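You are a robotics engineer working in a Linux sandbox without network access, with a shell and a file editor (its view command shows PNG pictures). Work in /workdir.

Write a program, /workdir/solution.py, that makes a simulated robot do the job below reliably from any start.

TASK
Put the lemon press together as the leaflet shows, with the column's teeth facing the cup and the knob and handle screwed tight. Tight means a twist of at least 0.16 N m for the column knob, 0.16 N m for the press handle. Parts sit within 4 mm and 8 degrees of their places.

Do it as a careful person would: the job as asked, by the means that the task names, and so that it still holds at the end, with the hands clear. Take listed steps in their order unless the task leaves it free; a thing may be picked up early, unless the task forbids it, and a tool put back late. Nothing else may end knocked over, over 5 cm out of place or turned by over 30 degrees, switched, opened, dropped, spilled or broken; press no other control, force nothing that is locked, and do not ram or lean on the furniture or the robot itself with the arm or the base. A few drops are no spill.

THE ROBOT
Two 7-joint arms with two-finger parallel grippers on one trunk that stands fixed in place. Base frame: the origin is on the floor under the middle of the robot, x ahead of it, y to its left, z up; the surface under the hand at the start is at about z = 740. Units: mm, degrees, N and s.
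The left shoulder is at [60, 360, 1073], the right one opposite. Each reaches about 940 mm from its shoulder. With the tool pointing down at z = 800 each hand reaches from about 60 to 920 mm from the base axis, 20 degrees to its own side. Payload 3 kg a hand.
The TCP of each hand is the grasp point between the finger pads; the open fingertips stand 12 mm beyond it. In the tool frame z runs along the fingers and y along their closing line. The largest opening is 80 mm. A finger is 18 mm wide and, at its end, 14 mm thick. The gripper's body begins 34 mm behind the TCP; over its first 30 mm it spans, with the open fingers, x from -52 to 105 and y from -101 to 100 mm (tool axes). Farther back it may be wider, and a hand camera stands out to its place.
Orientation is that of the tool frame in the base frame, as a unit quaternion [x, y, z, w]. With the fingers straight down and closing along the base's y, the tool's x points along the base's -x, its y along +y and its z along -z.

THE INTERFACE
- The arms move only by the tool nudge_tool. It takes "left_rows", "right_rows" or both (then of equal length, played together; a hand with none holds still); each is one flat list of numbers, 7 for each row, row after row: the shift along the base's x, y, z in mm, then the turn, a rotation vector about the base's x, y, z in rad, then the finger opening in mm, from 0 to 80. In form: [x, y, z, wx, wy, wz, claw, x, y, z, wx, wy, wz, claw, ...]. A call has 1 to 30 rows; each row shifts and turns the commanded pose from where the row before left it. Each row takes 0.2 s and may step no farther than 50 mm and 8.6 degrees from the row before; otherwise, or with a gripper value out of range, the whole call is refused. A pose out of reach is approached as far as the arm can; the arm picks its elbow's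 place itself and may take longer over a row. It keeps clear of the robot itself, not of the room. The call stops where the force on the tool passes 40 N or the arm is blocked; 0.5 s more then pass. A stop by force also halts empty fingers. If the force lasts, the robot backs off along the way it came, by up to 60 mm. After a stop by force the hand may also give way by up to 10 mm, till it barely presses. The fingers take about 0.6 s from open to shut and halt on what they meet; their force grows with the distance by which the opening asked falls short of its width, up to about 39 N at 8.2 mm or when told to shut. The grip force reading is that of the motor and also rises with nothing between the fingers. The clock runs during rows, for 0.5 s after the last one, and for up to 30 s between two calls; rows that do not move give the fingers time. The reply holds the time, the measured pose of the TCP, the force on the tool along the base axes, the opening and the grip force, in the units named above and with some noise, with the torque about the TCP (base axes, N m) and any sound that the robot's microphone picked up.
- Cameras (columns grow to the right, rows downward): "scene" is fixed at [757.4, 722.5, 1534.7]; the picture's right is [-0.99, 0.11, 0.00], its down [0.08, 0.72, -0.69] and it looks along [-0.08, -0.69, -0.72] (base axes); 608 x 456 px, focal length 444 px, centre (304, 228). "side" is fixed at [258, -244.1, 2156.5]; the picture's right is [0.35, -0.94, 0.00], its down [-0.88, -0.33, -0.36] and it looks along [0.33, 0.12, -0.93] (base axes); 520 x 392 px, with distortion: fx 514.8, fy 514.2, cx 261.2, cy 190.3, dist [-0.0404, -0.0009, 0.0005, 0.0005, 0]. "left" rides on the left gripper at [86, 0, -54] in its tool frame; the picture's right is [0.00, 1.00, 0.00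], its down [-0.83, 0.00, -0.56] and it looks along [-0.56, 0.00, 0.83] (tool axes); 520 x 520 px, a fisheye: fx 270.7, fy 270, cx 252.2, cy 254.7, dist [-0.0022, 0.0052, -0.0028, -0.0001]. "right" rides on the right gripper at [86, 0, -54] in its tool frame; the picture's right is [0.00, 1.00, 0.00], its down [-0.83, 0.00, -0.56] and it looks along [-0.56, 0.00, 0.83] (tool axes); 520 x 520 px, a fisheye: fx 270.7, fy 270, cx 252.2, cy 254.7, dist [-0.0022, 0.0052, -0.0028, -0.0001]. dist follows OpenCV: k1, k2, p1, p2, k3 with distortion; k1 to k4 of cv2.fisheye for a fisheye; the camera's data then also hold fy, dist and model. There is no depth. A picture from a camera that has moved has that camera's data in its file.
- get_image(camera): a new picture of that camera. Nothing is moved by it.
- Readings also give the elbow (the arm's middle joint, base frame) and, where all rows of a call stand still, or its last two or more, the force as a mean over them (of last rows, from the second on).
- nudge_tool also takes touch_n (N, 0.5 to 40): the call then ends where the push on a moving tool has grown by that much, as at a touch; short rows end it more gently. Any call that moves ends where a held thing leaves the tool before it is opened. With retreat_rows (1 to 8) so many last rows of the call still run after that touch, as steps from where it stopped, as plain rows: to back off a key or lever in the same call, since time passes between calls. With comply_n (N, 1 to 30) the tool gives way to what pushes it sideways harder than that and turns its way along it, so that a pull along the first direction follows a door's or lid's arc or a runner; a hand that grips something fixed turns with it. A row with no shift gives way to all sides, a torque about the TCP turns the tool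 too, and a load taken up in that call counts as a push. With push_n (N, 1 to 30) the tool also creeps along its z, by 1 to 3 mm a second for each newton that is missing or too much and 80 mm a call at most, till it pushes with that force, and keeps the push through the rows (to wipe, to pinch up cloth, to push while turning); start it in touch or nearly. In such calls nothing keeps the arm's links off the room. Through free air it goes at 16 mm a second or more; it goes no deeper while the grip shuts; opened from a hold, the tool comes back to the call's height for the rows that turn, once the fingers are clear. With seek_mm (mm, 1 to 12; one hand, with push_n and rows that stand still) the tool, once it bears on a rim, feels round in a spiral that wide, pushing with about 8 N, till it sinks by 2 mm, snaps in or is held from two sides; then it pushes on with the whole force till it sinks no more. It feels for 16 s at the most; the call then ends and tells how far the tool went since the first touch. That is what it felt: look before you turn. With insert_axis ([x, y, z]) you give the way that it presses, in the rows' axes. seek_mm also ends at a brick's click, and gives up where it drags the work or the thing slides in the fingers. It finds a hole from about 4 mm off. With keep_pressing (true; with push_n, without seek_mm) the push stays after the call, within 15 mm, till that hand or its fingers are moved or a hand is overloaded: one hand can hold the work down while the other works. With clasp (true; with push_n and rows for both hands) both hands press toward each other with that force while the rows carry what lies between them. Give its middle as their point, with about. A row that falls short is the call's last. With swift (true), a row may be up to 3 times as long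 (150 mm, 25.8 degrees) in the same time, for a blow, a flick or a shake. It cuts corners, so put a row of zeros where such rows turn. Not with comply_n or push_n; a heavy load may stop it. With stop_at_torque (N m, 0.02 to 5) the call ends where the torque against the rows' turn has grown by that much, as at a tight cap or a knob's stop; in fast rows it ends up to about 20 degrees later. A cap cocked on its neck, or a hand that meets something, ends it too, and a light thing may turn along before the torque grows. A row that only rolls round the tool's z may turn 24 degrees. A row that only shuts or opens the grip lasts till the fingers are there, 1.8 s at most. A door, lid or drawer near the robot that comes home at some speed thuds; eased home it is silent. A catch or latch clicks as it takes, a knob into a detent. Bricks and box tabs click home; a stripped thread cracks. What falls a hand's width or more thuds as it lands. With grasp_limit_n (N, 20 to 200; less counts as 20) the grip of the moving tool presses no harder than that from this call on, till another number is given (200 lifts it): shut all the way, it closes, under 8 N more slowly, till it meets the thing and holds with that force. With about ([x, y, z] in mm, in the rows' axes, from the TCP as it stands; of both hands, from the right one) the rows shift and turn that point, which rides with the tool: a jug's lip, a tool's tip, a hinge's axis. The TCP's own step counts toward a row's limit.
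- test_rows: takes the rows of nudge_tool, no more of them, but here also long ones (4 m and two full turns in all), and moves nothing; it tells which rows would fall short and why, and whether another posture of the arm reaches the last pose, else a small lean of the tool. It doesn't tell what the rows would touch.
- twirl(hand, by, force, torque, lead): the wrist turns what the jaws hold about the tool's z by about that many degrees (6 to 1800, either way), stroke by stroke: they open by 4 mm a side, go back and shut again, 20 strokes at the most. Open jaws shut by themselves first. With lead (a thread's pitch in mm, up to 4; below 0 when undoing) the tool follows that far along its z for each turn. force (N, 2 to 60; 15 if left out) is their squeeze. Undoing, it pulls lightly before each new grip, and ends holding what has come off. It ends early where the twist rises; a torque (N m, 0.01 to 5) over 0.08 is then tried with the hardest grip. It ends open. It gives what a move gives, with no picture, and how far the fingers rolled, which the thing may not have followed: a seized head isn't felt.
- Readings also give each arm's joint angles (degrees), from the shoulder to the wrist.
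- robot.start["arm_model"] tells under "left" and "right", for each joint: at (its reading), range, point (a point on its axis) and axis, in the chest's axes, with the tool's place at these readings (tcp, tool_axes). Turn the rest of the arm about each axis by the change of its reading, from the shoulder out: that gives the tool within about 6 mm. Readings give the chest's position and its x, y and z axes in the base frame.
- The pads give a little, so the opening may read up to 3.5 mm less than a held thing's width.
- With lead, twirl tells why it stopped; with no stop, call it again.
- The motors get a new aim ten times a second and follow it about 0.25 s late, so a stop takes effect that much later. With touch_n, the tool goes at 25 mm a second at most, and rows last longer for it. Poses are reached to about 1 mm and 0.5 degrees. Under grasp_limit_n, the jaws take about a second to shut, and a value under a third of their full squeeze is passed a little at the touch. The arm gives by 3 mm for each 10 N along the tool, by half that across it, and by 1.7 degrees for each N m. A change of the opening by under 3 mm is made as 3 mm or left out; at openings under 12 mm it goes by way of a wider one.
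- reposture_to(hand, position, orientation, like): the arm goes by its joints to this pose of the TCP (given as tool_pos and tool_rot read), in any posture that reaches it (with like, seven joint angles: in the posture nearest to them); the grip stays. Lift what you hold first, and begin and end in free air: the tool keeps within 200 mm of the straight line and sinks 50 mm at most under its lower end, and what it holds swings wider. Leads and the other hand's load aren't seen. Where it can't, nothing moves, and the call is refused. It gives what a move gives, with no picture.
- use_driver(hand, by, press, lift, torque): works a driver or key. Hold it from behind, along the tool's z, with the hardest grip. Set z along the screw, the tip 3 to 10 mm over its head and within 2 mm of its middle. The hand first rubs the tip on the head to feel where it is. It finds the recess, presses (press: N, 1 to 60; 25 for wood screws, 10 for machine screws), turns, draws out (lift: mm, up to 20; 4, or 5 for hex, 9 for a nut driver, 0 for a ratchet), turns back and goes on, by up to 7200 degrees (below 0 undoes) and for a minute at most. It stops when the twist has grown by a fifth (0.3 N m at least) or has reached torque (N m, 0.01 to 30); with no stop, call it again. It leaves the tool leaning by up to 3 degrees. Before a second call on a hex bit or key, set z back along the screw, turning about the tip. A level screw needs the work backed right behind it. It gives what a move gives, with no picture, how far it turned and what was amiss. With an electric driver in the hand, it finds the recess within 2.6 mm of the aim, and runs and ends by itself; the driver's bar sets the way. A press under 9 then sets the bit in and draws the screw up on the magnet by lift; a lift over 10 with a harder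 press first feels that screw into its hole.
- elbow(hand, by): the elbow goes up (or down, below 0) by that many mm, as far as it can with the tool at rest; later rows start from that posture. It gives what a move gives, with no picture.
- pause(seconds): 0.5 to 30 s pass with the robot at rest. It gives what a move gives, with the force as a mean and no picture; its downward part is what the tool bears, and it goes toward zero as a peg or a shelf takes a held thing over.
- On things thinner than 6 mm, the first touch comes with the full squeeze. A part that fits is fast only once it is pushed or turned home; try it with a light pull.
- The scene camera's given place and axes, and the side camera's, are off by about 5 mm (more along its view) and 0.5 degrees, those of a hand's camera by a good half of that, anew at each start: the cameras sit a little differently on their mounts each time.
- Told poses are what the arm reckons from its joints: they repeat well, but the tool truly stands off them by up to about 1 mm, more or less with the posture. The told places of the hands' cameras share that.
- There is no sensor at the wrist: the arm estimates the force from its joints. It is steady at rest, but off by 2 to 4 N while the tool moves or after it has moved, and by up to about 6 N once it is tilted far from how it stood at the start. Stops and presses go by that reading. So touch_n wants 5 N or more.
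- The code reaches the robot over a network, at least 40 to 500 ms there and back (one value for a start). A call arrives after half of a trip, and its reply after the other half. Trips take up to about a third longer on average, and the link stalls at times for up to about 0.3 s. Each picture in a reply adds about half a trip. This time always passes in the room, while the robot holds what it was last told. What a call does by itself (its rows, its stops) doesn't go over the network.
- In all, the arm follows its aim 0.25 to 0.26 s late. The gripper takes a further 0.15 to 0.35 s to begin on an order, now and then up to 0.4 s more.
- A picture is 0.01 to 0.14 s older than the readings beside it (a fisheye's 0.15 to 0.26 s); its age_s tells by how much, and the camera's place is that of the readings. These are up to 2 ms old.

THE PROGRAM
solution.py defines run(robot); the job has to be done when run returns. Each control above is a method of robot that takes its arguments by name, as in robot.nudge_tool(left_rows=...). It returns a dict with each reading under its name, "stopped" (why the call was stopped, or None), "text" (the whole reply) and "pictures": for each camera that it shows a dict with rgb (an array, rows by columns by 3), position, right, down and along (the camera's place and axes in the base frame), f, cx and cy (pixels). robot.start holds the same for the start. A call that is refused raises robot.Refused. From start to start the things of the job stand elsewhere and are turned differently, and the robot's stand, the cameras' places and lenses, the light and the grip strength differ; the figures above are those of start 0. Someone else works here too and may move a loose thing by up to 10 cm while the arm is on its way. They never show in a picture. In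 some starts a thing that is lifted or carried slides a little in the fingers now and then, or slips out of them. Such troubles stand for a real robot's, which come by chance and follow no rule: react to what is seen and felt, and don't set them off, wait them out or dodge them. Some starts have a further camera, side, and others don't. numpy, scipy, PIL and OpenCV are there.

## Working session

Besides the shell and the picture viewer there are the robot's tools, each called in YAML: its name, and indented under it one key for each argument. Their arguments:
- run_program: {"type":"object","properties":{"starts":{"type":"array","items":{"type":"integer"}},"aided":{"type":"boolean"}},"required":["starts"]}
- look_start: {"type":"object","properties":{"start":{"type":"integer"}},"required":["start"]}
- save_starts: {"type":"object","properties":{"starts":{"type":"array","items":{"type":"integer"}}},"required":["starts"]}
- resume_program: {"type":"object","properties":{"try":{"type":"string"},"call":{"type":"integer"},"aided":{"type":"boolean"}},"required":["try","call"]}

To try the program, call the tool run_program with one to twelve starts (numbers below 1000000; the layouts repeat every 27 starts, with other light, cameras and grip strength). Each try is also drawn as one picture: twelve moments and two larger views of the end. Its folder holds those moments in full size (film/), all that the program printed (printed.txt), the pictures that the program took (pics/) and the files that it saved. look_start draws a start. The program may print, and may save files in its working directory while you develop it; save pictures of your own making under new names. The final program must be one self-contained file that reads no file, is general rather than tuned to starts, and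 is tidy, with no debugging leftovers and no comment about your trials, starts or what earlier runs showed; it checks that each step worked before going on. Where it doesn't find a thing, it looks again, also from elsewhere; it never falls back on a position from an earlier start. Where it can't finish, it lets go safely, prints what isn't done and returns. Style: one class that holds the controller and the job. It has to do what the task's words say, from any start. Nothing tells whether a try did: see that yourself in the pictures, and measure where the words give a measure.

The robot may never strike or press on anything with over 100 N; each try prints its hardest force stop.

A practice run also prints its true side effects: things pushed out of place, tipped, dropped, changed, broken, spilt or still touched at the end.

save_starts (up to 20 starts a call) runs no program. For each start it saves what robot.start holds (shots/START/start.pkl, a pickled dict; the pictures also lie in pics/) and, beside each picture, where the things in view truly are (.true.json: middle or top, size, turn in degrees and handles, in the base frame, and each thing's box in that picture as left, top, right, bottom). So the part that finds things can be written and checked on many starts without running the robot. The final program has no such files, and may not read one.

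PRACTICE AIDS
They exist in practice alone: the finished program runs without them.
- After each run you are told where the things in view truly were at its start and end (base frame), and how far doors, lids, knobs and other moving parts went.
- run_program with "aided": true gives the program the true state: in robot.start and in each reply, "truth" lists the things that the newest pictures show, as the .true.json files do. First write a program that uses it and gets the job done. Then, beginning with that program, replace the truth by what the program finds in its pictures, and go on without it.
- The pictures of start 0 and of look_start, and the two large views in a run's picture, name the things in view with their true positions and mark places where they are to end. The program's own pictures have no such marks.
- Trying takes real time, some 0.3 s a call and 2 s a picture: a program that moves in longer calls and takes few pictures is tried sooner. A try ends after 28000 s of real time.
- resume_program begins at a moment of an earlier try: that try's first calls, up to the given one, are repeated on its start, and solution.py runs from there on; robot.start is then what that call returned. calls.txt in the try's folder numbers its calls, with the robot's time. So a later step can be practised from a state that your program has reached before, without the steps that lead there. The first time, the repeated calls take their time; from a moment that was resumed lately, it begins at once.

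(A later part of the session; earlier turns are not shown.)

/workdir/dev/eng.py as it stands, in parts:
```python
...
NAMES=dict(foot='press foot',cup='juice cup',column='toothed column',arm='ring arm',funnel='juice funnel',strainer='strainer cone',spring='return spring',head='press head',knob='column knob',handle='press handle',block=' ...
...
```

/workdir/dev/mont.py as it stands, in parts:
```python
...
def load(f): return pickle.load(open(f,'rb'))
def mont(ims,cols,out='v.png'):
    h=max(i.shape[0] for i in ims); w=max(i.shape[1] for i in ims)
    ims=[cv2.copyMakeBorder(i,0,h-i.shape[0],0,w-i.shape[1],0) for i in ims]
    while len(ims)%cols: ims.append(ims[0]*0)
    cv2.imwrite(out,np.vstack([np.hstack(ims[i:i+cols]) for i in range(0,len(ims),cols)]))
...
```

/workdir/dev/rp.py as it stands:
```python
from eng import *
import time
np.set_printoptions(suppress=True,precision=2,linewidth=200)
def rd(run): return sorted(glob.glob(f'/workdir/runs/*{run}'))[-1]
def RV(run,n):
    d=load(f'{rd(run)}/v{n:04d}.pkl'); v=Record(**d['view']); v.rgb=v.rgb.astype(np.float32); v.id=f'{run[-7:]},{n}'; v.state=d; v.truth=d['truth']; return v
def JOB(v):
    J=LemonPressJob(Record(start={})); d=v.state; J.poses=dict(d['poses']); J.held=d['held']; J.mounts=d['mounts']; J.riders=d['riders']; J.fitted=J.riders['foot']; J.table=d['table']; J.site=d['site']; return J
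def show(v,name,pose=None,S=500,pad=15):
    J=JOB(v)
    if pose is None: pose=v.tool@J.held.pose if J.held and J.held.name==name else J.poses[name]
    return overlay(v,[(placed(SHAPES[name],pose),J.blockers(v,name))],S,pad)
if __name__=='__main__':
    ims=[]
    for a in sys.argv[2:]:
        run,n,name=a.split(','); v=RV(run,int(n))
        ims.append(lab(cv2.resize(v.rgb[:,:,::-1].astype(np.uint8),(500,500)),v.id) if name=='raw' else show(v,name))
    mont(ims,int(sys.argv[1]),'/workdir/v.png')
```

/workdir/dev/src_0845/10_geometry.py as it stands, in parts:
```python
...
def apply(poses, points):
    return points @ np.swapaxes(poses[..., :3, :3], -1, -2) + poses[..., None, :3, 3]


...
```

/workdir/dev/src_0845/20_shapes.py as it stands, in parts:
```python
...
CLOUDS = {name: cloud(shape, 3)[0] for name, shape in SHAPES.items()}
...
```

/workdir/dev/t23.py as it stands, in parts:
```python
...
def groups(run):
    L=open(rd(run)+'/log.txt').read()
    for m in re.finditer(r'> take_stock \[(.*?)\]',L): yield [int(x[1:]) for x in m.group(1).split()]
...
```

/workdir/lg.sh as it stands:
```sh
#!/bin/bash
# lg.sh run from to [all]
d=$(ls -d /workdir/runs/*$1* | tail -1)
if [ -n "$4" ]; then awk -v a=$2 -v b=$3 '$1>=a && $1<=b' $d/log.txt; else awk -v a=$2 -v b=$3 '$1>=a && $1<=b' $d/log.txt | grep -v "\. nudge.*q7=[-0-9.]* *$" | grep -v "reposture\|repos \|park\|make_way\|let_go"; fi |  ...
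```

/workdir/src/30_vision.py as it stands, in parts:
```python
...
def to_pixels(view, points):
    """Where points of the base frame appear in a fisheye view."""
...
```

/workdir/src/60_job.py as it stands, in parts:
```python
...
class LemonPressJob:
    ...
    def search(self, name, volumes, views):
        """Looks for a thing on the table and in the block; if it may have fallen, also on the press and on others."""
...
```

```bash
cd /workdir/dev && cat > t82.py <<'E'
import glob,re,sys,collections
n=collections.Counter(); J=[]; rel=[]
for d in sorted(glob.glob('/workdir/runs/0[45][0-9]_*')):
    if int(d.split('/')[-1][:3])<int(sys.argv[1]): continue
    try: L=open(d+'/log.txt').read().split('\n')
    except: continue
    part=None; phase=None; seen=False; last=''
    for l in L:
        m=re.search(r'> carry_out <(\w+) (\w+).*hold\(.* t([\d.]+)\)',l)
        if m: part=m.group(1); lean=m.group(3); seen=False; n[part]+=1
        m=re.search(r'> (grasp|lift|lower|screw_down|let_go|park|survey)',l)
        if m: phase=m.group(1)
        if m and phase=='let_go' and part=='spring': rel.append([d[-12:],lean,re.search(r'\(([^)]*)\)',last).group(1),'TOUCH' if 'pause' in last else '',''])
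        if '. nudge' in l or '. pause' in l: last=l
        if 'JOLT' in l and not seen and part!='strainer' and part!='funnel':
            seen=True; J.append((d[-12:],part,phase,lean,l.split('JOLT')[1], 'OK' if 'put together' in open(d+'/printed.txt').read() else 'FAIL'))
            if part=='spring' and rel: rel[-1][-1]='JOLT'
print(n)
for j in J: print(j)
print(collections.Counter((r[1],r[3],r[4]) for r in rel))
print([ (r[1],r[2].split()[0].split(',')[2],r[3][:1],r[4]) for r in rel][-70:])
E
python3 t82.py 44
```

```text
Counter({'handle': 119, 'strainer': 96, 'cup': 94, 'funnel': 93, 'column': 84, 'head': 83, 'spring': 81, 'knob': 81, 'arm': 78, 'foot': 74})
('/047_start85', 'spring', 'let_go', '12.0', '@320[ 4. -5. -1.]', 'FAIL')
('/047_start85', 'knob', 'screw_down', '0.0', '@895[-1.  5.  0.]', 'FAIL')
('/048_start85', 'handle', 'lower', '0.0', '@70[18. 39.  0.]', 'OK')
('051_start126', 'head', 'lower', '0.0', '@487[ -1. -26. 167.]', 'FAIL')
('051_start127', 'head', 'lower', '12.0', '@461[-23.  84. 131.]', 'FAIL')
('053_start145', 'spring', 'let_go', '12.0', '@316[-3.  7.  0.]', 'OK')
('053_start145', 'head', 'lower', '0.0', '@356[13. 13.  1.]', 'OK')
('053_start149', 'knob', 'screw_down', '0.0', '@1010[5. 3. 8.]', 'OK')
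('053_start153', 'spring', 'let_go', '24.0', '@348[ 2. 20. -1.]', 'OK')
('054_start126', 'spring', 'let_go', '24.0', '@396[ -10. -105.  151.]', 'FAIL')
('054_start155', 'spring', 'let_go', '24.0', '@310[-1. -7.  2.]', 'OK')
Counter({('12.0', 'TOUCH', ''): 34, ('24.0', 'TOUCH', ''): 16, ('36.0', '', ''): 9, ('36.0', 'TOUCH', ''): 6, ('0.0', 'TOUCH', ''): 3, ('24.0', 'TOUCH', 'JOLT'): 3, ('12.0', 'TOUCH', 'JOLT'): 2, ('24.0', '', ''): 2, ('48.0', '', ''): 1})
[('12.0', '919.0', 'T', ''), ('12.0', '919.8', 'T', ''), ('0.0', '772.7', 'T', ''), ('12.0', '919.7', 'T', ''), ('24.0', '917.8', 'T', ''), ('36.0', '773.6', 'T', ''), ('24.0', '906.7', '', ''), ('12.0', '919.8', 'T', ''), ('12.0', '919.1', 'T', ''), ('36.0', '910.8', '', ''), ('12.0', '919.9', 'T', ''), ('36.0', '912.4', '', ''), ('12.0', '920.0', 'T', ''), ('24.0', '907.7', '', ''), ('12.0', '774.1', 'T', ''), ('24.0', '917.1', 'T', ''), ('12.0', '919.0', 'T', ''), ('24.0', '918.7', 'T', ''), ('36.0', '911.2', '', ''), ('12.0', '919.5', 'T', ''), ('36.0', '912.6', '', ''), ('24.0', '918.3', 'T', ''), ('12.0', '919.8', 'T', ''), ('12.0', '919.5', 'T', ''), ('36.0', '773.3', 'T', ''), ('12.0', '919.1', 'T', ''), ('12.0', '920.0', 'T', ''), ('48.0', '908.5', '', ''), ('12.0', '919.8', 'T', ''), ('36.0', '772.8', 'T', ''), ('12.0', '919.3', 'T', ''), ('24.0', '918.1', 'T', ''), ('12.0', '920.6', 'T', ''), ('0.0', '773.0', 'T', ''), ('24.0', '913.9', 'T', ''), ('24.0', '918.6', 'T', ''), ('36.0', '773.1', 'T', ''), ('24.0', '916.2', 'T', ''), ('24.0', '917.9', 'T', ''), ('24.0', '917.8', 'T', ''), ('36.0', '911.5', '', ''), ('36.0', '912.3', '', ''), ('12.0', '919.4', 'T', ''), ('0.0', '773.1', 'T', ''), ('12.0', '920.3', 'T', 'JOLT'), ('24.0', '918.1', 'T', ''), ('36.0', '773.3', 'T', ''), ('12.0', '918.9', 'T', ''), ('12.0',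 '830.9', 'T', ''), ('12.0', '919.8', 'T', ''), ('12.0', '919.6', 'T', ''), ('12.0', '919.7', 'T', ''), ('12.0', '795.8', 'T', ''), ('12.0', '918.8', 'T', ''), ('24.0', '917.6', 'T', ''), ('24.0', '917.5', 'T', 'JOLT'), ('36.0', '913.2', '', ''), ('36.0', '910.7', '', ''), ('24.0', '918.0', 'T', 'JOLT'), ('12.0', '920.0', 'T', ''), ('36.0', '908.0', '', ''), ('24.0', '918.9', 'T', 'JOLT'), ('24.0', '917.5', 'T', ''), ('12.0', '920.5', 'T', ''), ('24.0', '918.7', 'T', ''), ('12.0', '920.4', 'T', ''), ('12.0', '920.1', 'T', ''), ('24.0', '918.2', 'T', ''), ('12.0', '919.3', 'T', ''), ('12.0', '918.8', 'T', '')]
```

```bash
cd /workdir && W=250 ./lg.sh 054_start126 425 830 | grep -E "find_on_press|search|next_plan|!!|take_stock =|locate strainer" | cut -c1-210 | head -50
```

```text
 456 853.0 find_on_press funnel [v444 v446 v449 v451 v454] = m0.68 s0.20(656.6,135.2,811.9 y134.9 t1.7) 
 456 853.0 find_on_press strainer [v444 v446 v449 v451 v454] = m0.33 s0.37(640.3,121.1,860.8 y-129.1 t3.2) cpu11
 456 853.0 < take_stock = None cup column arm strainer spring head cpu12
 457 853.0 next_plan = <head right cost 3.1 goal(705.0,-150.0,740.0 y180.0 t0.0) hold(0.0,-36.0,37.0 y-90.0 t0.0)> 
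 488 915.5 next_plan = <strainer left cost 9.8 goal(655.0,300.0,740.0 y0.0 t0.0) hold(-0.0,0.0,24.0 y-45.0 t12.0)> cpu3
 491 922.8 locate strainer [v491] [4 0.30 0.30 3] 20 = 0.46 (655.6,134.9,850.5 y-14.6 t2.5) ERR(-0.3,1.6,35.0 y132) truetilt 178 z814.0
 496 934.0 !! the fingers missed the strainer
 530 995.4 find_on_press strainer [v528 v525 v523 v506] = m0.27 s0.45(655.3,136.3,849.2 y134.1 t1.8) cpu11
 530 995.4 < take_stock = None cup column arm strainer spring cpu11
 531 995.4 next_plan = <strainer left cost 10.3 goal(655.0,300.0,740.0 y0.0 t0.0) hold(0.0,0.0,24.0 y-120.0 t24.0)> cpu4
 535 1019.6 locate strainer [v535] [4 0.30 0.30 3] 20 = 0.41 (655.7,135.3,850.4 y-14.4 t2.5) ERR(-0.2,2.1,34.9 y133) truetilt 178 z814.0
 535 1019.6 !! the strainer is not where it was
 568 1080.5 find_on_press strainer [v566 v564 v562 v545] = m0.27 s0.45(655.4,136.1,849.0 y133.9 t2.1) cpu11
 568 1080.5 < take_stock = None cup column arm strainer spring cpu11
 569 1080.5 next_plan = <strainer left cost 10.0 goal(655.0,300.0,740.0 y0.0 t0.0) hold(0.0,-0.0,24.0 y60.0 t12.0)> cpu4
 572 1100.1 locate strainer [v572] [4 0.30 0.30 3] 20 = 0.40 (655.7,135.4,850.5 y-14.5 t2.5) ERR(-0.2,2.2,35.0 y132) truetilt 178 z814.0
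 572 1100.1 !! the strainer is not where it was
 606 1162.1 find_on_press strainer [v604 v601 v599 v582] = m0.26 s0.46(655.3,136.3,849.1 y134.0 t2.3) cpu10
 606 1162.1 < take_stock = None cup column arm strainer spring cpu10
 607 1162.1 next_plan = <strainer right cost 12.0 goal(705.0,-275.0,740.0 y-30.0 t0.0) hold(0.0,-0.0,24.0 y165.0 t36.0)> cpu3
 619 1195.1 locate strainer [v619] [4 0.30 0.30 3] 20 = 0.48 (654.6,136.2,850.4 y-14.2 t2.5) ERR(-1.3,3.0,34.8 y133) truetilt 178 z814.0
 628 1210.8 !! the fingers missed the strainer
 663 1273.9 find_on_press strainer [v661 v658 v656 v638] = m0.27 s0.46(654.8,136.7,849.4 y133.9 t2.4) cpu14
 663 1273.9 < take_stock = None cup column arm strainer spring cpu14
 664 1273.9 next_plan = <strainer left cost 12.4 goal(655.0,300.0,740.0 y0.0 t0.0) hold(-0.0,-0.0,24.0 y-75.0 t24.0)> cpu4
 667 1298.7 locate strainer [v667] [4 0.30 0.30 3] 20 = 0.36 (654.7,135.9,850.5 y-14.7 t2.5) ERR(-0.2,0.7,35.0 y143) truetilt 178 z814.0
 667 1298.7 !! the strainer is not where it was
 701 1361.1 find_on_press strainer [v699 v696 v694 v677] = m0.26 s0.49(654.8,136.6,849.3 y133.8 t2.6) cpu11
 701 1361.1 < take_stock = None cup column arm strainer spring cpu11
 702 1361.1 next_plan = <strainer right cost 12.7 goal(705.0,-275.0,740.0 y-30.0 t0.0) hold(-0.0,0.0,24.0 y-15.0 t24.0)> cpu4
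 711 1390.6 locate strainer [v711] [4 0.30 0.30 3] 20 = 0.40 (654.6,136.1,850.5 y-14.4 t2.5) ERR(-0.3,0.8,35.0 y144) truetilt 178 z814.0
 711 1390.6 !! the strainer is not where it was
 745 1452.0 find_on_press strainer [v743 v740 v738 v721] = m0.27 s0.48(654.8,136.4,849.3 y133.4 t2.6) cpu11
 745 1452.0 < take_stock = None cup column arm strainer spring cpu11
 746 1452.0 next_plan = <strainer left cost 13.0 goal(680.0,350.0,740.0 y30.0 t0.0) hold(0.0,0.0,24.0 y-30.0 t12.0)> cpu4
 749 1472.6 locate strainer [v749] [4 0.30 0.30 3] 20 = 0.50 (655.6,135.0,850.5 y-14.3 t2.4) ERR(0.8,-0.2,35.0 y144) truetilt 178 z814.0
 756 1486.3 !! the fingers missed the strainer
 790 1548.2 find_on_press strainer [v788 v785 v783 v766] = m0.25 s0.49(654.6,136.4,849.6 y133.6 t2.6) cpu11
 790 1548.2 < take_stock = None cup column arm strainer spring cpu11
 791 1548.2 next_plan = <strainer left cost 13.4 goal(680.0,350.0,740.0 y0.0 t0.0) hold(0.0,0.0,24.0 y60.0 t12.0)> cpu3
 794 1568.0 locate strainer [v794] [4 0.30 0.30 3] 20 = 0.45 (655.8,134.9,850.6 y-14.5 t2.4) ERR(0.9,-0.4,35.1 y144) truetilt 178 z814.0
 794 1568.0 !! the strainer is not where it was
 828 1629.2 find_on_press strainer [v826 v823 v821 v804] = m0.26 s0.49(654.7,136.4,849.4 y133.4 t2.6) cpu9
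 828 1629.2 < take_stock = None cup column arm strainer spring cpu9
 829 1629.2 next_plan = <strainer left cost 14.2 goal(680.0,350.0,740.0 y120.0 t0.0) hold(0.0,0.0,24.0 y-120.0 t12.0)> 
```

```bash
cd /workdir && for a in "051_start126 480 492" "051_start127 454 466" "053_start145 350 360" "054_start126 432 443" "054_start160 335 360"; do echo == $a; W=210 ./lg.sh $a all | grep -v "fit m" | grep -E "nudge|pause|JOLT|locate|lower"; done; diff dev/src_0605/60_job.py src/60_job.py | grep -n -i "harder\|release\|binds" | head
```

```text
== 051_start126 480 492
 480 968.7 locate_held [v480] = None inhand [35.5 -0.1 37.3] world(635.0,-45.5,762.2 y43.1 t0.8) ERR(-0.3,-0.2,-0.1 y0) truetilt 0 z762.0
 480 968.7 > lower <head right cost 1.8 goal(657.1,67.0,897.2 y179.7 t0.2) hold(0.0,-36.0,37.0 y-90.0 t0.0)>
 481 970.9 . nudge r (659.1,-71.5,836.3 y-46.7 t0.0) g17.9/35 F[2.3, 0.8, -7.2] T[-0.08, 0.08, -0.07] q7=77.5 
 482 974.3 . nudge r (674.8,17.1,1003.0 y28.9 t0.8) g17.9/35 F[0.8, 1.8, -6.2] T[-0.23, -0.1, 0.01] q7=10.4 
 483 977.2 . nudge r (687.2,89.4,1005.0 y89.8 t1.1) g17.9/35 F[2.3, -1.3, -5.2] T[0.27, 0.12, -0.03] q7=-45.4 
 485 979.8 . nudge r (607.6,102.4,998.4 y90.2 t0.8) g17.9/35 F[2.6, 0.9, -5.1] T[0.02, 0.19, -0.01] q7=-37.6 
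 487 979.8 JOLT@487[ -1. -26. 167.]
 487 982.3 . nudge r (623.1,102.9,1005.4 y90.2 t0.8) g29.8/0 F[2.3, 0.3, -2.5] T[0.09, 0.17, 0.11] q7=-38.9 heard: thud, thud, thud
 488 983.8 . nudge r (623.1,102.9,1005.4 y90.2 t0.8) g0.0/27 F[2.2, 0.3, -2.6] T[0.09, 0.16, 0.12] q7=-38.9 
 489 984.8 . nudge r (623.1,102.9,1005.4 y90.2 t0.8) g0.0/27 F[2.2, 0.3, -2.5] T[0.09, 0.16, 0.11] q7=-38.9 
 490 985.9 . nudge r (623.1,102.9,1005.4 y90.2 t0.8) g0.0/27 F[2.3, 0.3, -2.5] T[0.08, 0.17, 0.11] q7=-38.9 
 491 987.3 . nudge r (623.1,102.9,1005.4 y90.2 t0.8) g27.0/0 F[2.3, 0.3, -2.5] T[0.08, 0.17, 0.1] q7=-38.9 
 492 989.5 . nudge r (623.2,103.2,1049.9 y90.2 t0.8) g27.0/0 F[2.7, 0.2, -1.8] T[0.04, 0.16, 0.02] q7=-39.9 
== 051_start127 454 466
 454 818.0 locate_held [v454] = None inhand [42. 0.3 28.9] world(737.1,-137.6,762.2 y111.2 t0.3) ERR(1.6,-0.7,0.1 y-1) truetilt 0 z762.0
 454 818.0 > lower <head right cost 5.4 goal(702.6,45.3,897.7 y-179.5 t0.6) hold(0.0,-36.0,37.0 y-90.0 t12.0)>
 455 819.5 . nudge r (769.5,-125.4,836.3 y21.6 t12.2) g17.9/44 F[1.1, 0.0, -3.5] T[0.09, 0.01, 0.0] q7=-0.8 
 456 822.4 . nudge r (749.0,6.5,999.4 y67.5 t11.6) g17.9/44 F[0.8, 0.7, -4.8] T[0.14, 0.07, -0.05] q7=-37.5 
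 457 824.2 . nudge r (737.9,72.8,1006.1 y90.2 t11.5) g17.9/44 F[-0.3, 1.0, -3.8] T[0.05, -0.08, 0.02] q7=-55.8 
 459 826.1 . nudge r (652.8,79.5,998.3 y91.2 t11.3) g17.9/44 F[1.8, -1.1, -1.3] T[0.17, 0.12, 0.1] q7=-51.9 
 461 826.1 JOLT@461[-23. 84. 131.]
 461 827.9 . nudge r (669.4,79.9,1005.1 y91.2 t11.3) g29.8/0 F[1.3, 0.2, 0.1] T[0.03, 0.04, 0.09] q7=-52.6 heard: thud, thud, thud
 462 827.9 JOLT@462[ 0. 7. 34.]
 462 829.1 . nudge r (669.1,79.6,1005.2 y91.2 t11.6) g0.0/34 F[1.4, 0.7, -0.1] T[-0.04, 0.02, 0.08] q7=-52.8 
 463 829.9 . nudge r (669.1,79.6,1005.2 y91.2 t11.6) g0.0/34 F[1.4, 0.7, -0.1] T[-0.04, 0.01, 0.09] q7=-52.8 
 464 830.7 . nudge r (669.1,79.6,1005.2 y91.2 t11.6) g0.0/34 F[1.4, 0.7, 0.0] T[-0.04, 0.03, 0.09] q7=-52.8 
 465 831.9 . nudge r (669.1,79.6,1005.2 y91.2 t11.6) g26.9/0 F[1.3, 0.7, -0.1] T[-0.03, 0.02, 0.09] q7=-52.8 
 466 833.7 . nudge r (668.7,79.7,1050.4 y91.2 t11.6) g26.9/0 F[0.3, -1.8, -0.4] T[0.05, -0.08, -0.02] q7=-52.7 
== 053_start145 350 360
 350 601.3 . nudge r (643.7,18.0,998.2 y150.6 t0.5) g17.8/42 F[-0.1, 0.4, -4.5] T[0.23, 0.13, 0.03] q7=-109.6 
 352 603.2 . nudge r (668.6,61.2,1006.1 y150.6 t0.5) g17.8/41 F[-0.4, -2.3, -4.9] T[0.34, -0.06, -0.01] q7=-108.2 
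 353 603.2 locate_held [v349 v351 v353] = None inhand [36. -0.2 36.1] world(700.2,43.4,970.3 y-119.9 t0.7) ERR(0.3,0.9,1.0 y-1) truetilt 1 z968.0
 353 603.2 locate column [v349 v351 v353] [1.50 0.80 0.70 1.20] = 0.65 (698.6,43.8,752.4 y-119.8 t0.0) ERR(-0.4,0.8,0.4 y0) truetilt 1 z752.0
 354 605.2 . nudge r (668.0,61.6,998.6 y150.6 t0.7) g17.8/41 F[0.6, -1.9, -3.1] T[0.44, 0.17, -0.01] q7=-108.5 
 355 606.4 . nudge r (667.4,61.5,997.2 y150.6 t0.7) g17.8/41 F[0.5, -1.6, -2.9] T[0.35, -0.02, -0.08] q7=-108.3 
 356 606.4 JOLT@356[13. 13. 1.]
 356 610.7 . nudge r (667.6,61.3,935.3 y150.5 t0.8) g17.8/41 F[0.2, -0.4, -4.3] T[0.16, 0.28, -0.13] q7=-107.5 {'touch_n': 7} STOP row 18 (right hand): TOUCH
 357 610.7 JOLT@357[ 7. -28. -1.]
 357 612.4 . pause r (667.4,61.4,935.2 y150.6 t0.7) g17.8/41 F[-0.4, -0.2, -4.5] T[0.04, 0.1, -0.04] q7=-107.5 {'seconds': 1} 
 357 612.4 < lower = (698.7,43.8,897.4 y-119.8 t0.0) 
 358 613.9 . nudge r (667.7,61.2,934.8 y150.6 t0.7) g17.9/21 F[-0.2, -0.1, -4.4] T[-0.01, 0.01, -0.11] q7=-107.5 
 359 615.5 . nudge r (667.4,61.4,935.5 y150.5 t0.6) g18.9/0 F[-0.2, -0.1, -0.2] T[0.09, 0.1, 0.05] q7=-107.3 
 360 616.8 . nudge r (667.4,61.4,935.5 y150.5 t0.6) g26.9/0 F[-0.1, -0.2, -0.3] T[0.11, 0.11, 0.05] q7=-107.3 
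== 054_start126 432 443
 432 811.6 . nudge r (606.9,103.1,996.8 y89.8 t1.1) g17.9/35 F[1.1, 1.1, -5.8] T[0.06, 0.06, -0.07] q7=-37.0 
 434 813.8 . nudge r (657.5,103.1,1005.7 y89.8 t0.8) g17.9/35 F[2.3, 2.0, -6.9] T[-0.14, 0.01, 0.04] q7=-41.3 
 435 813.8 locate_held [v431 v433 v435] = None inhand [36.2 0.4 36.9] world(657.4,66.6,969.0 y179.8 t0.4) ERR(-0.5,0.6,1.4 y-0) truetilt 1 z967.0
 435 813.8 locate column [v431 v433 v435] [1.50 0.80 0.70 1.20] = 0.66 (657.5,67.0,751.7 y179.9 t0.3) ERR(0.2,1.5,-0.4 y-0) truetilt 1 z752.0
 436 816.0 . nudge r (657.0,103.8,997.6 y89.8 t1.3) g17.9/36 F[1.9, 2.5, -5.7] T[-0.19, 0.11, 0.0] q7=-40.8 
 437 820.3 . nudge r (656.7,103.8,936.0 y89.8 t1.2) g17.9/35 F[0.4, 0.1, -3.5] T[-0.08, 0.02, -0.05] q7=-39.7 {'touch_n': 7} STOP row 17 (right hand): TOUCH
 438 822.1 . pause r (656.8,103.8,936.1 y89.8 t1.3) g17.9/35 F[0.4, 0.3, -4.2] T[-0.03, 0.01, -0.05] q7=-39.7 {'seconds': 1} 
 438 822.1 < lower = (657.0,67.7,896.7 y179.9 t0.3) 
 439 823.7 . nudge r (656.8,103.8,936.1 y89.7 t1.3) g17.9/21 F[0.8, 0.3, -4.5] T[-0.04, 0.0, -0.03] q7=-39.7 
 440 825.4 . nudge r (657.0,103.7,935.9 y89.7 t1.0) g18.9/0 F[2.3, 0.7, -1.7] T[-0.06, 0.17, -0.03] q7=-39.9 
 441 826.6 . nudge r (657.0,103.7,935.9 y89.7 t1.0) g26.9/0 F[2.6, 0.6, -1.6] T[-0.07, 0.16, -0.03] q7=-39.9 
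 442 828.7 . nudge r (657.1,104.0,981.2 y89.7 t1.0) g26.9/0 F[0.7, 1.3, -2.7] T[0.11, 0.09, -0.06] q7=-40.8 
 443 830.2 . nudge r (700.4,98.7,981.5 y89.8 t0.9) g26.9/0 F[3.1, -0.1, -2.8] T[0.04, 0.18, 0.12] q7=-45.9 
== 054_start160 335 360
 335 618.0 . nudge r (686.3,-78.0,1030.0 y102.1 t0.1) g79.8/0 F[-0.1, -0.8, 1.3] T[-0.02, -0.02, 0.03] q7=-70.2 
 336 620.8 locate head [v326 v328 v330 v332 v334] [1.50 1.50 2 2] 16 = 0.72 (679.6,64.3,898.4 y-20.2 t2.1) ERR(0.1,-0.8,0.6 y-0) truetilt 2 z894.0
 338 640.7 . nudge r (652.6,-328.6,925.8 y17.7 t0.3) g51.7/0 F[0.1, -0.5, -0.5] T[0.02, 0.14, 0.01] q7=-15.2 
 339 643.1 . nudge r (815.1,-320.9,810.6 y30.1 t0.2) g51.7/0 F[0.2, -1.2, 0.1] T[0.04, 0.06, 0.0] q7=-26.5 
 341 643.1 locate knob [v341] [4 0.30 0.30 3] 20 = 0.96 (816.8,-320.0,740.0 y-0.0 t0.0) ERR(-0.2,-1.0,0.0 y-23) truetilt 0 z740.0
 342 645.9 . nudge r (817.6,-320.1,786.6 y30.1 t0.0) g51.7/0 F[0.2, -0.6, -0.1] T[0.01, 0.1, 0.09] q7=-26.4 
 343 647.1 . nudge r (816.9,-320.0,786.2 y30.1 t0.0) g51.7/0 F[0.0, -1.3, 0.9] T[0.03, 0.02, -0.07] q7=-26.4 
 344 649.6 . nudge r (817.1,-320.0,755.9 y30.1 t0.0) g51.7/0 F[-0.2, -1.1, 1.3] T[0.05, -0.09, -0.03] q7=-26.3 {'touch_n': 8} 
 345 651.5 . nudge r (817.0,-320.0,755.7 y30.1 t0.0) g29.3/42 F[-0.1, -1.0, 1.1] T[0.03, -0.09, -0.03] q7=-26.3 
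 346 653.4 . nudge r (817.2,-320.0,777.9 y30.1 t0.0) g29.3/42 F[0.6, -0.2, 0.7] T[-0.1, 0.15, -0.04] q7=-26.3 
 347 653.4 locate_held [v347] = None inhand [-0.3 -0. 14.8] world(817.5,-319.9,763.1 y0.0 t0.6) ERR(0.5,-0.9,0.9 y-23) truetilt 0 z762.0
 347 653.4 > lower <knob right cost 1.2 goal(678.8,63.0,949.7 y114.1 t0.7) hold(0.0,0.0,16.0 y30.0 t0.0)>
 348 655.5 . nudge r (817.0,-320.9,813.8 y30.1 t0.0) g29.3/42 F[1.5, 0.1, -1.0] T[-0.1, 0.11, -0.04] q7=-26.4 
 349 658.8 . nudge r (761.6,-131.3,813.8 y82.1 t0.9) g29.3/42 F[1.4, -0.2, 0.5] T[-0.04, 0.24, -0.01] q7=-58.2 
 350 662.4 . nudge r (694.6,92.3,982.3 y144.0 t1.1) g29.3/42 F[-0.3, -0.6, 0.0] T[-0.05, 0.05, 0.04] q7=-101.5 
 352 665.0 . nudge r (649.9,21.7,975.6 y144.3 t1.2) g29.3/42 F[0.2, -0.4, 0.2] T[-0.09, -0.07, -0.01] q7=-102.2 
 354 667.1 . nudge r (678.9,62.8,982.8 y144.4 t1.2) g29.3/42 F[0.7, 0.1, -0.2] T[-0.16, 0.08, 0.05] q7=-101.6 
 355 667.1 locate_held [v351 v353 v355] = None inhand [-0.3 -0.1 15.2] world(678.5,63.3,967.6 y114.2 t0.7) ERR(-0.6,-0.7,0.4 y-23) truetilt 1 z967.0
 355 667.1 locate column [v351 v353 v355] [1.50 0.80 0.70 1.20] = 0.63 (678.5,65.3,751.9 y-20.5 t0.7) ERR(0.8,-0.8,-0.1 y-0) truetilt 1 z752.0
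 356 669.5 . nudge r (680.5,62.1,976.8 y144.8 t2.3) g29.3/42 F[-0.1, -0.2, 0.4] T[-0.13, -0.03, 0.16] q7=-102.6 
 357 670.7 . nudge r (679.5,62.7,975.7 y144.3 t2.0) g29.3/42 F[0.6, -0.7, 0.6] T[-0.1, -0.01, 0.14] q7=-102.0 
 358 672.5 . nudge r (680.3,62.8,965.1 y144.8 t2.1) g28.9/42 F[0.6, -0.2, 0.3] T[-0.01, 0.11, 0.09] q7=-102.4 {'touch_n': 7} STOP row 5 (right hand): TOUCH
 359 674.4 . pause r (680.2,62.8,965.1 y144.8 t2.1) g28.9/42 F[0.3, -0.2, 0.4] T[-0.04, 0.1, 0.1] q7=-102.4 {'seconds': 1} 
 359 674.4 < lower = (679.2,63.1,941.9 y114.5 t0.7) 
 360 675.6 . nudge r (680.2,62.8,965.1 y144.8 t2.1) g28.9/42 F[0.6, -0.2, 2.9] T[-0.04, 0.12, 0.1] q7=-102.4 
```

```bash
cd /workdir/dev && export OMP_NUM_THREADS=1 && cat > t83.py <<'E'
from t16 import *
ims=[]
for run,ids in (('054_start126',[401,403,405,407,409,491,535,749]),):
    for n in ids:
        v=RV(run,n); J=JOB(v); p=J.poses['funnel']
        px=to_pixels(v,apply(p,CLOUDS['funnel'])); lo,hi=px.min(0)-8,px.max(0)+8; S=380; k=S/max(hi-lo); c=(lo+hi)/2
        ims.append(lab(cv2.warpAffine(np.ascontiguousarray(v.rgb[:,:,::-1]).astype(np.uint8),np.array([[k,0,S/2-k*c[0]],[0,k,S/2-k*c[1]]]),(S,S),flags=cv2.INTER_CUBIC),v.id))
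mont(ims,4,'/workdir/v.png')
E
python3 t83.py; cd ..; for r in 051_start126 051_start127; do cat runs/$r/printed.txt | cut -c1-600; python3 - <<E
import sys; sys.path.insert(0,'/workdir/dev')
from rp import *
t=load(sorted(glob.glob('/workdir/runs/$r/v*.pkl'))[-1])['truth']
for k in ('funnel','strainer','head','spring'): print(k,{x:t[NAMES[k]][x] for x in ('centre','tilt','yaw')})
E
done
```

```text
drill {'strainer': 2, 'handle': 2, 'head': 2}
Looking again: the cup slipped out of the fingers.
Looking again: the strainer slipped out of the fingers.
Looking again: the strainer slipped out of the fingers.
Looking again: the head slipped out of the fingers.
Stopped: the cameras did not find the head. Not fitted: head, knob, handle.
calls 584 wall 3168s aside:foot | !!@66 | !!@273 | DRILL strainer@323 | !!@328 | aside:handle | JOLT@487[ -1. -26. 167.] | DRILL head@487 | !!@492 | !!@584
funnel {'centre': [646.0, 135.0, 836.0], 'tilt': 2, 'yaw': -180.0}
strainer {'centre': [658.0, 144.0, 841.0], 'tilt': 169, 'yaw': 23.0}
head {'centre': [162.0, 108.0, 62.0], 'tilt': 167, 'yaw': 177.0}
spring {'centre': [656.0, 68.0, 880.0], 'tilt': 2, 'yaw': 45.0}
drill {'head': 1, 'cup': 2, 'knob': 3}
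Looking again: the cup slipped out of the fingers.
Looking again: the column slipped out of the fingers.
Looking again: the head slipped out of the fingers.
Looking again: the head slipped out of the fingers.
Stopped: the cameras did not find the head. Not fitted: head, knob, handle.
calls 560 wall 3208s aside:strainer | aside:foot | DRILL cup@98 | !!@103 | !!@146 | !!@408 | JOLT@461[-23.  84. 131.] | DRILL head@461 | JOLT@462[ 0.  7. 34.] | !!@466 | !!@560
funnel {'centre': [691.0, 120.0, 836.0], 'tilt': 2, 'yaw': 158.0}
strainer {'centre': [698.0, 124.0, 841.0], 'tilt': 167, 'yaw': 89.0}
head {'centre': [709.0, 253.0, 23.0], 'tilt': 0, 'yaw': 51.0}
spring {'centre': [702.0, 46.0, 880.0], 'tilt': 2, 'yaw': -74.0}
```

View /workdir/v.png

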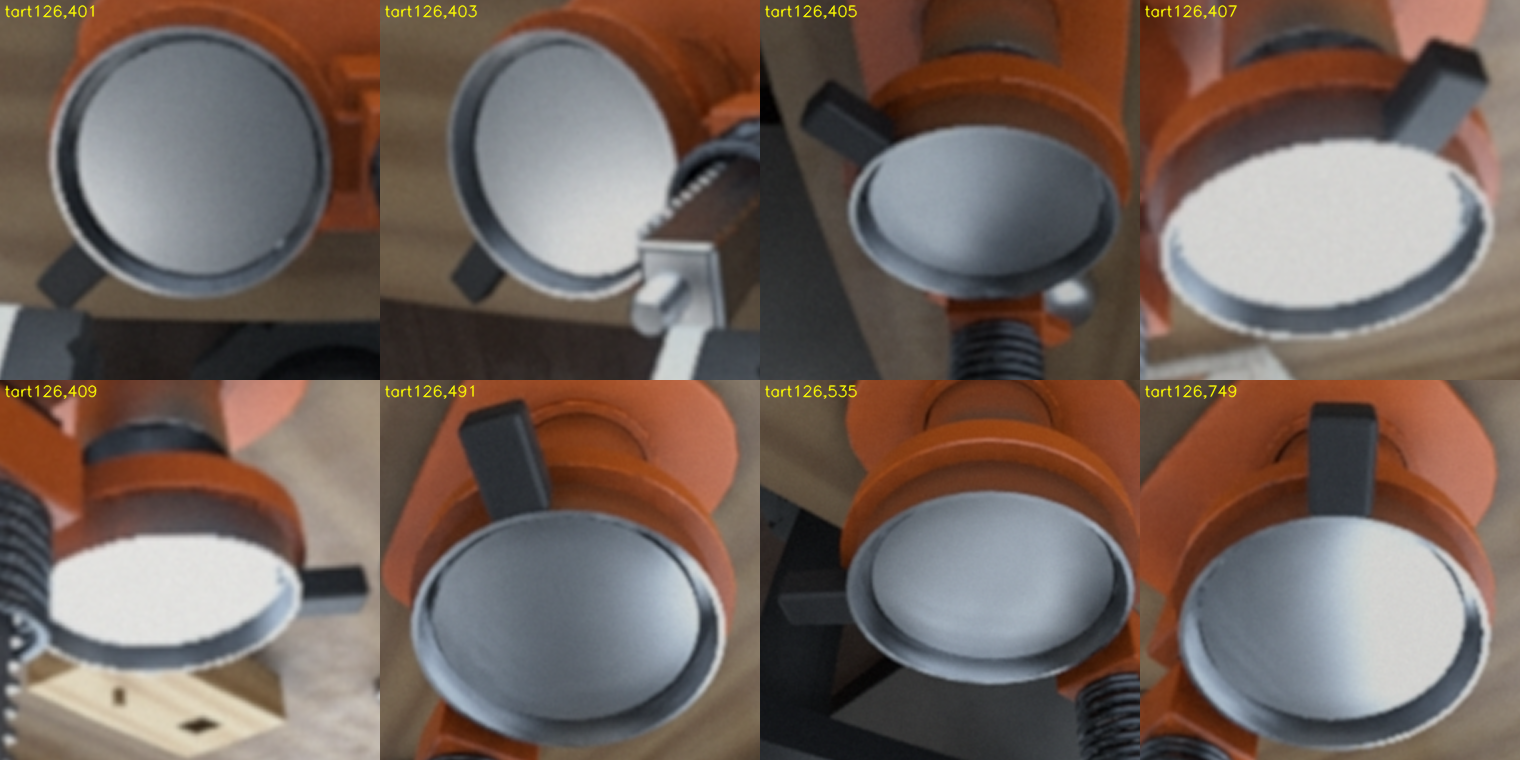

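```bash
cd /workdir/dev && cat > t84.py <<'E'
import glob,re,sys,collections
import numpy as np
rel=[]; ms=collections.defaultdict(list)
for d in sorted(glob.glob('/workdir/runs/0[345][0-9]_*')):
    k=int(d.split('/')[-1][:3])
    if k<39: continue
    try: L=open(d+'/log.txt').read().split('\n')
    except: continue
    part=None
    for l in L:
        m=re.search(r'> carry_out <(\w+) (\w+).*hold\(.* t([\d.]+)\)',l)
        if m: part=m.group(1); lean=m.group(3)
        m=re.search(r'inhand \[ *(\S+) +(\S+) +([^\] ]+)',l)
        if m: ih=m.groups()
        if '> let_go' in l and part=='spring':
            z=float(re.search(r'\(([^)]*)\)',last).group(1).split()[0].split(',')[2])
            if z>890 and z<930: rel.append((lean,np.sign(float(ih[0])),z,'T' if 'pause' in last else '-'))
        if '. nudge' in l or '. pause' in l: last=l
        m=re.search(r'find_on_press strainer.* = m([\d.]+)',l)
        if m and k>=52: ms[part].append((float(m.group(1)),d[-8:]))
g=collections.defaultdict(list)
for r in rel: g[r[:2]].append(f'{r[2]:.0f}{r[3]}')
for k in sorted(g): print(k,' '.join(g[k]))
for k,v in ms.items(): print(k,len(v),sorted(v)[:9])
E
python3 t84.py
```

```text
('12.0', np.float64(-1.0)) 920T 920T 920T 919T 919T 920T 919T 920T 918T 919T 920T 919T 920T 920T 920T 919T 921T 919T 920T 920T 919T 920T 920T 919T 919T
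('12.0', np.float64(1.0)) 920T 920T 919T 919T 920T 919T 919T 920T 920T 920T 919T 920T 920T 919T 920T 919T 920T 920T 920T 920T
('24.0', np.float64(-1.0)) 919T 918T 917T 918T 918T 918T 916T 918T 918T 918T 918T
('24.0', np.float64(1.0)) 918T 918T 918T 917T 918T 918T 918T 920T 907- 908- 917T 919T 914T 919T 918T 918T 919T 918T 919T 918T
('36.0', np.float64(-1.0)) 909- 913-
('36.0', np.float64(1.0)) 910- 910- 911- 912- 911- 912- 912- 913- 911- 908-
('48.0', np.float64(-1.0)) 908-
('72.0', np.float64(-1.0)) 912-
spring 27 [(0.3, 'start126'), (0.55, 'start157'), (0.56, 'start158'), (0.58, 'start147'), (0.58, 'start149'), (0.59, 'start154'), (0.6, 'start148'), (0.61, 'start149'), (0.61, 'start151')]
head 27 [(0.33, 'start126'), (0.56, 'start147'), (0.56, 'start148'), (0.57, 'start149'), (0.6, 'start150'), (0.61, 'start149'), (0.61, 'start154'), (0.61, 'start162'), (0.62, 'start149')]
knob 29 [(0.57, 'start147'), (0.59, 'start149'), (0.59, 'start163'), (0.6, 'start148'), (0.6, 'start148'), (0.6, 'start149'), (0.6, 'start149'), (0.61, 'start149'), (0.63, 'start154')]
handle 25 [(0.6, 'start147'), (0.6, 'start152'), (0.6, 'start157'), (0.61, 'start160'), (0.62, 'start157'), (0.63, 'start154'), (0.64, 'start162'), (0.65, 'start155'), (0.65, 'start156')]
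strainer 12 [(0.25, 'start126'), (0.26, 'start126'), (0.26, 'start126'), (0.26, 'start126'), (0.27, 'start126'), (0.27, 'start126'), (0.27, 'start126'), (0.27, 'start126'), (0.35, 'start163')]
```

```bash
cd /workdir && cat mx.sh dev/x6.py dev/x7.py; W=200 ./lg.sh 054_start163 330 440 | grep -E "find_on_press|search|next_plan|!!|take_stock =|locate strainer" | cut -c1-210
```

```text
#!/bin/bash
cd /workdir; cat src/*.py dev/hook.py $1 > solution.py; python3 -m py_compile solution.py

def restore(J,path,fitted=(),gaps=80.0):
    d=_pk.load(open(path,'rb'))
    J.poses=d['poses']; J.mounts=d['mounts']; J.riders=d['riders']; J.fitted=J.riders['foot']; J.table=d['table']; J.site=d['site']
    J.tries=d['tries']; J.tightened=d['tightened']; J.gaps=d['gaps']; J.held=d['held']; _S.truth.update({k:v for k,v in d['truth'].items() if k not in _S.truth})
    for n in fitted: J.fitted[n]=inverse(J.poses['foot'])@J.poses[n]
    if J.fitted: J.site=J.poses['foot']

def PREP(J):
    c=round(J.readings['clock'])
    run,n=min({367:('043_start73',199),386:('043_start83',193),404:('043_start76',232)}.items(),key=lambda kv:abs(kv[0]-c))[1]
    restore(J,f'/workdir/runs/{run}/v{n:04d}.pkl'); J.held=None; J.poses.pop('funnel',None); J.failures=[Record(name='',hand='')]
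    np_=J.next_plan
    def nxt():
        if 'funnel' in J.fitted: raise RuntimeError('drill over')
        return np_()
    J.next_plan=nxt

def PREP(J):
    restore(J,'/workdir/runs/047_start85/v1160.pkl'); J.failures=[Record(name='',hand='')]

def restore(J,path,fitted=(),gaps=80.0):
    d=_pk.load(open(path,'rb'))
    J.poses=d['poses']; J.mounts=d['mounts']; J.riders=d['riders']; J.fitted=J.riders['foot']; J.table=d['table']; J.site=d['site']
    J.tries=d['tries']; J.tightened=d['tightened']; J.gaps=d['gaps']; J.held=d['held']; _S.truth.update({k:v for k,v in d['truth'].items() if k not in _S.truth})
    for n in fitted: J.fitted[n]=inverse(J.poses['foot'])@J.poses[n]
    if J.fitted: J.site=J.poses['foot']
 335 594.8 !! the strainer slipped out of the fingers
 368 649.9 find_on_press strainer [v366 v362 v364 v345] = m0.37 s0.75(654.2,92.6,860.0 y137.4 t39.0) cpu10
 368 649.9 locate strainer [v366 v364 v360 v357] [2 0.30 0.01 2] 4 = 0.76 (696.2,-114.4,762.8 y102.8 t145.8) ERR(6.2,16.9,-1.9 y132) truetilt 33 z735.0
 368 649.9 search strainer [arr arr] [v339 v341 v343 v345 v351 v354 v357 v360] = None (696.2,-114.4,762.8 y102.8 t145.8) ERR(6.2,16.9,-1.9 y132) truetilt 33 z735.0 cpu25
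 368 649.9 find_on_press funnel [v366 v362 v364 v345] = m0.71 s0.65(655.8,98.1,811.3 y-79.1 t2.9) 
 368 649.9 < take_stock = None cup column arm funnel
 368 649.9 next_plan = None cpu7
 400 730.9 find_on_press strainer [v398 v393 v395 v376] = m0.35 s0.47(654.2,97.8,849.4 y-78.8 t2.9) cpu14
 400 730.9 locate strainer [v398 v395 v388 v391] [2 0.30 0.01 2] 4 = 0.69 (696.4,-113.2,759.4 y-139.0 t32.6) ERR(0.8,-0.2,5.3 y-110) truetilt 33 z735.0
 400 730.9 search strainer [arr arr] [v370 v372 v374 v376 v382 v385 v388 v391] = None (696.4,-113.2,759.4 y-139.0 t32.6) ERR(0.8,-0.2,5.3 y-110) truetilt 33 z735.0 cpu30
 400 730.9 find_on_press funnel [v398 v393 v395 v376] = m0.69 s0.65(655.6,98.1,811.5 y-79.2 t2.6) 
 400 730.9 < take_stock = None cup column arm funnel
 401 730.9 next_plan = <strainer right cost 4.9 goal(730.0,-225.0,740.0 y-120.0 t0.0) hold(0.0,-0.0,24.0 y-120.0 t0.0)> cpu4
 410 771.2 locate strainer [v410] [4 0.30 0.30 3] 20 = 0.73 (696.4,-113.3,760.9 y-139.8 t32.6) ERR(0.4,-0.1,6.7 y-111) truetilt 33 z735.0
 438 810.5 locate strainer [v434 v436] [1.50 1.50 2 2] 16 = 0.71 (730.2,-224.9,741.8 y-119.9 t0.2) ERR(0.2,0.1,1.6 y-109) truetilt 0 z740.0
 439 810.5 next_plan = <strainer right cost 3.4 goal(653.9,97.8,849.5 y-109.2 t2.6) hold(0.0,0.0,24.0 y-105.0 t12.0)> 
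```

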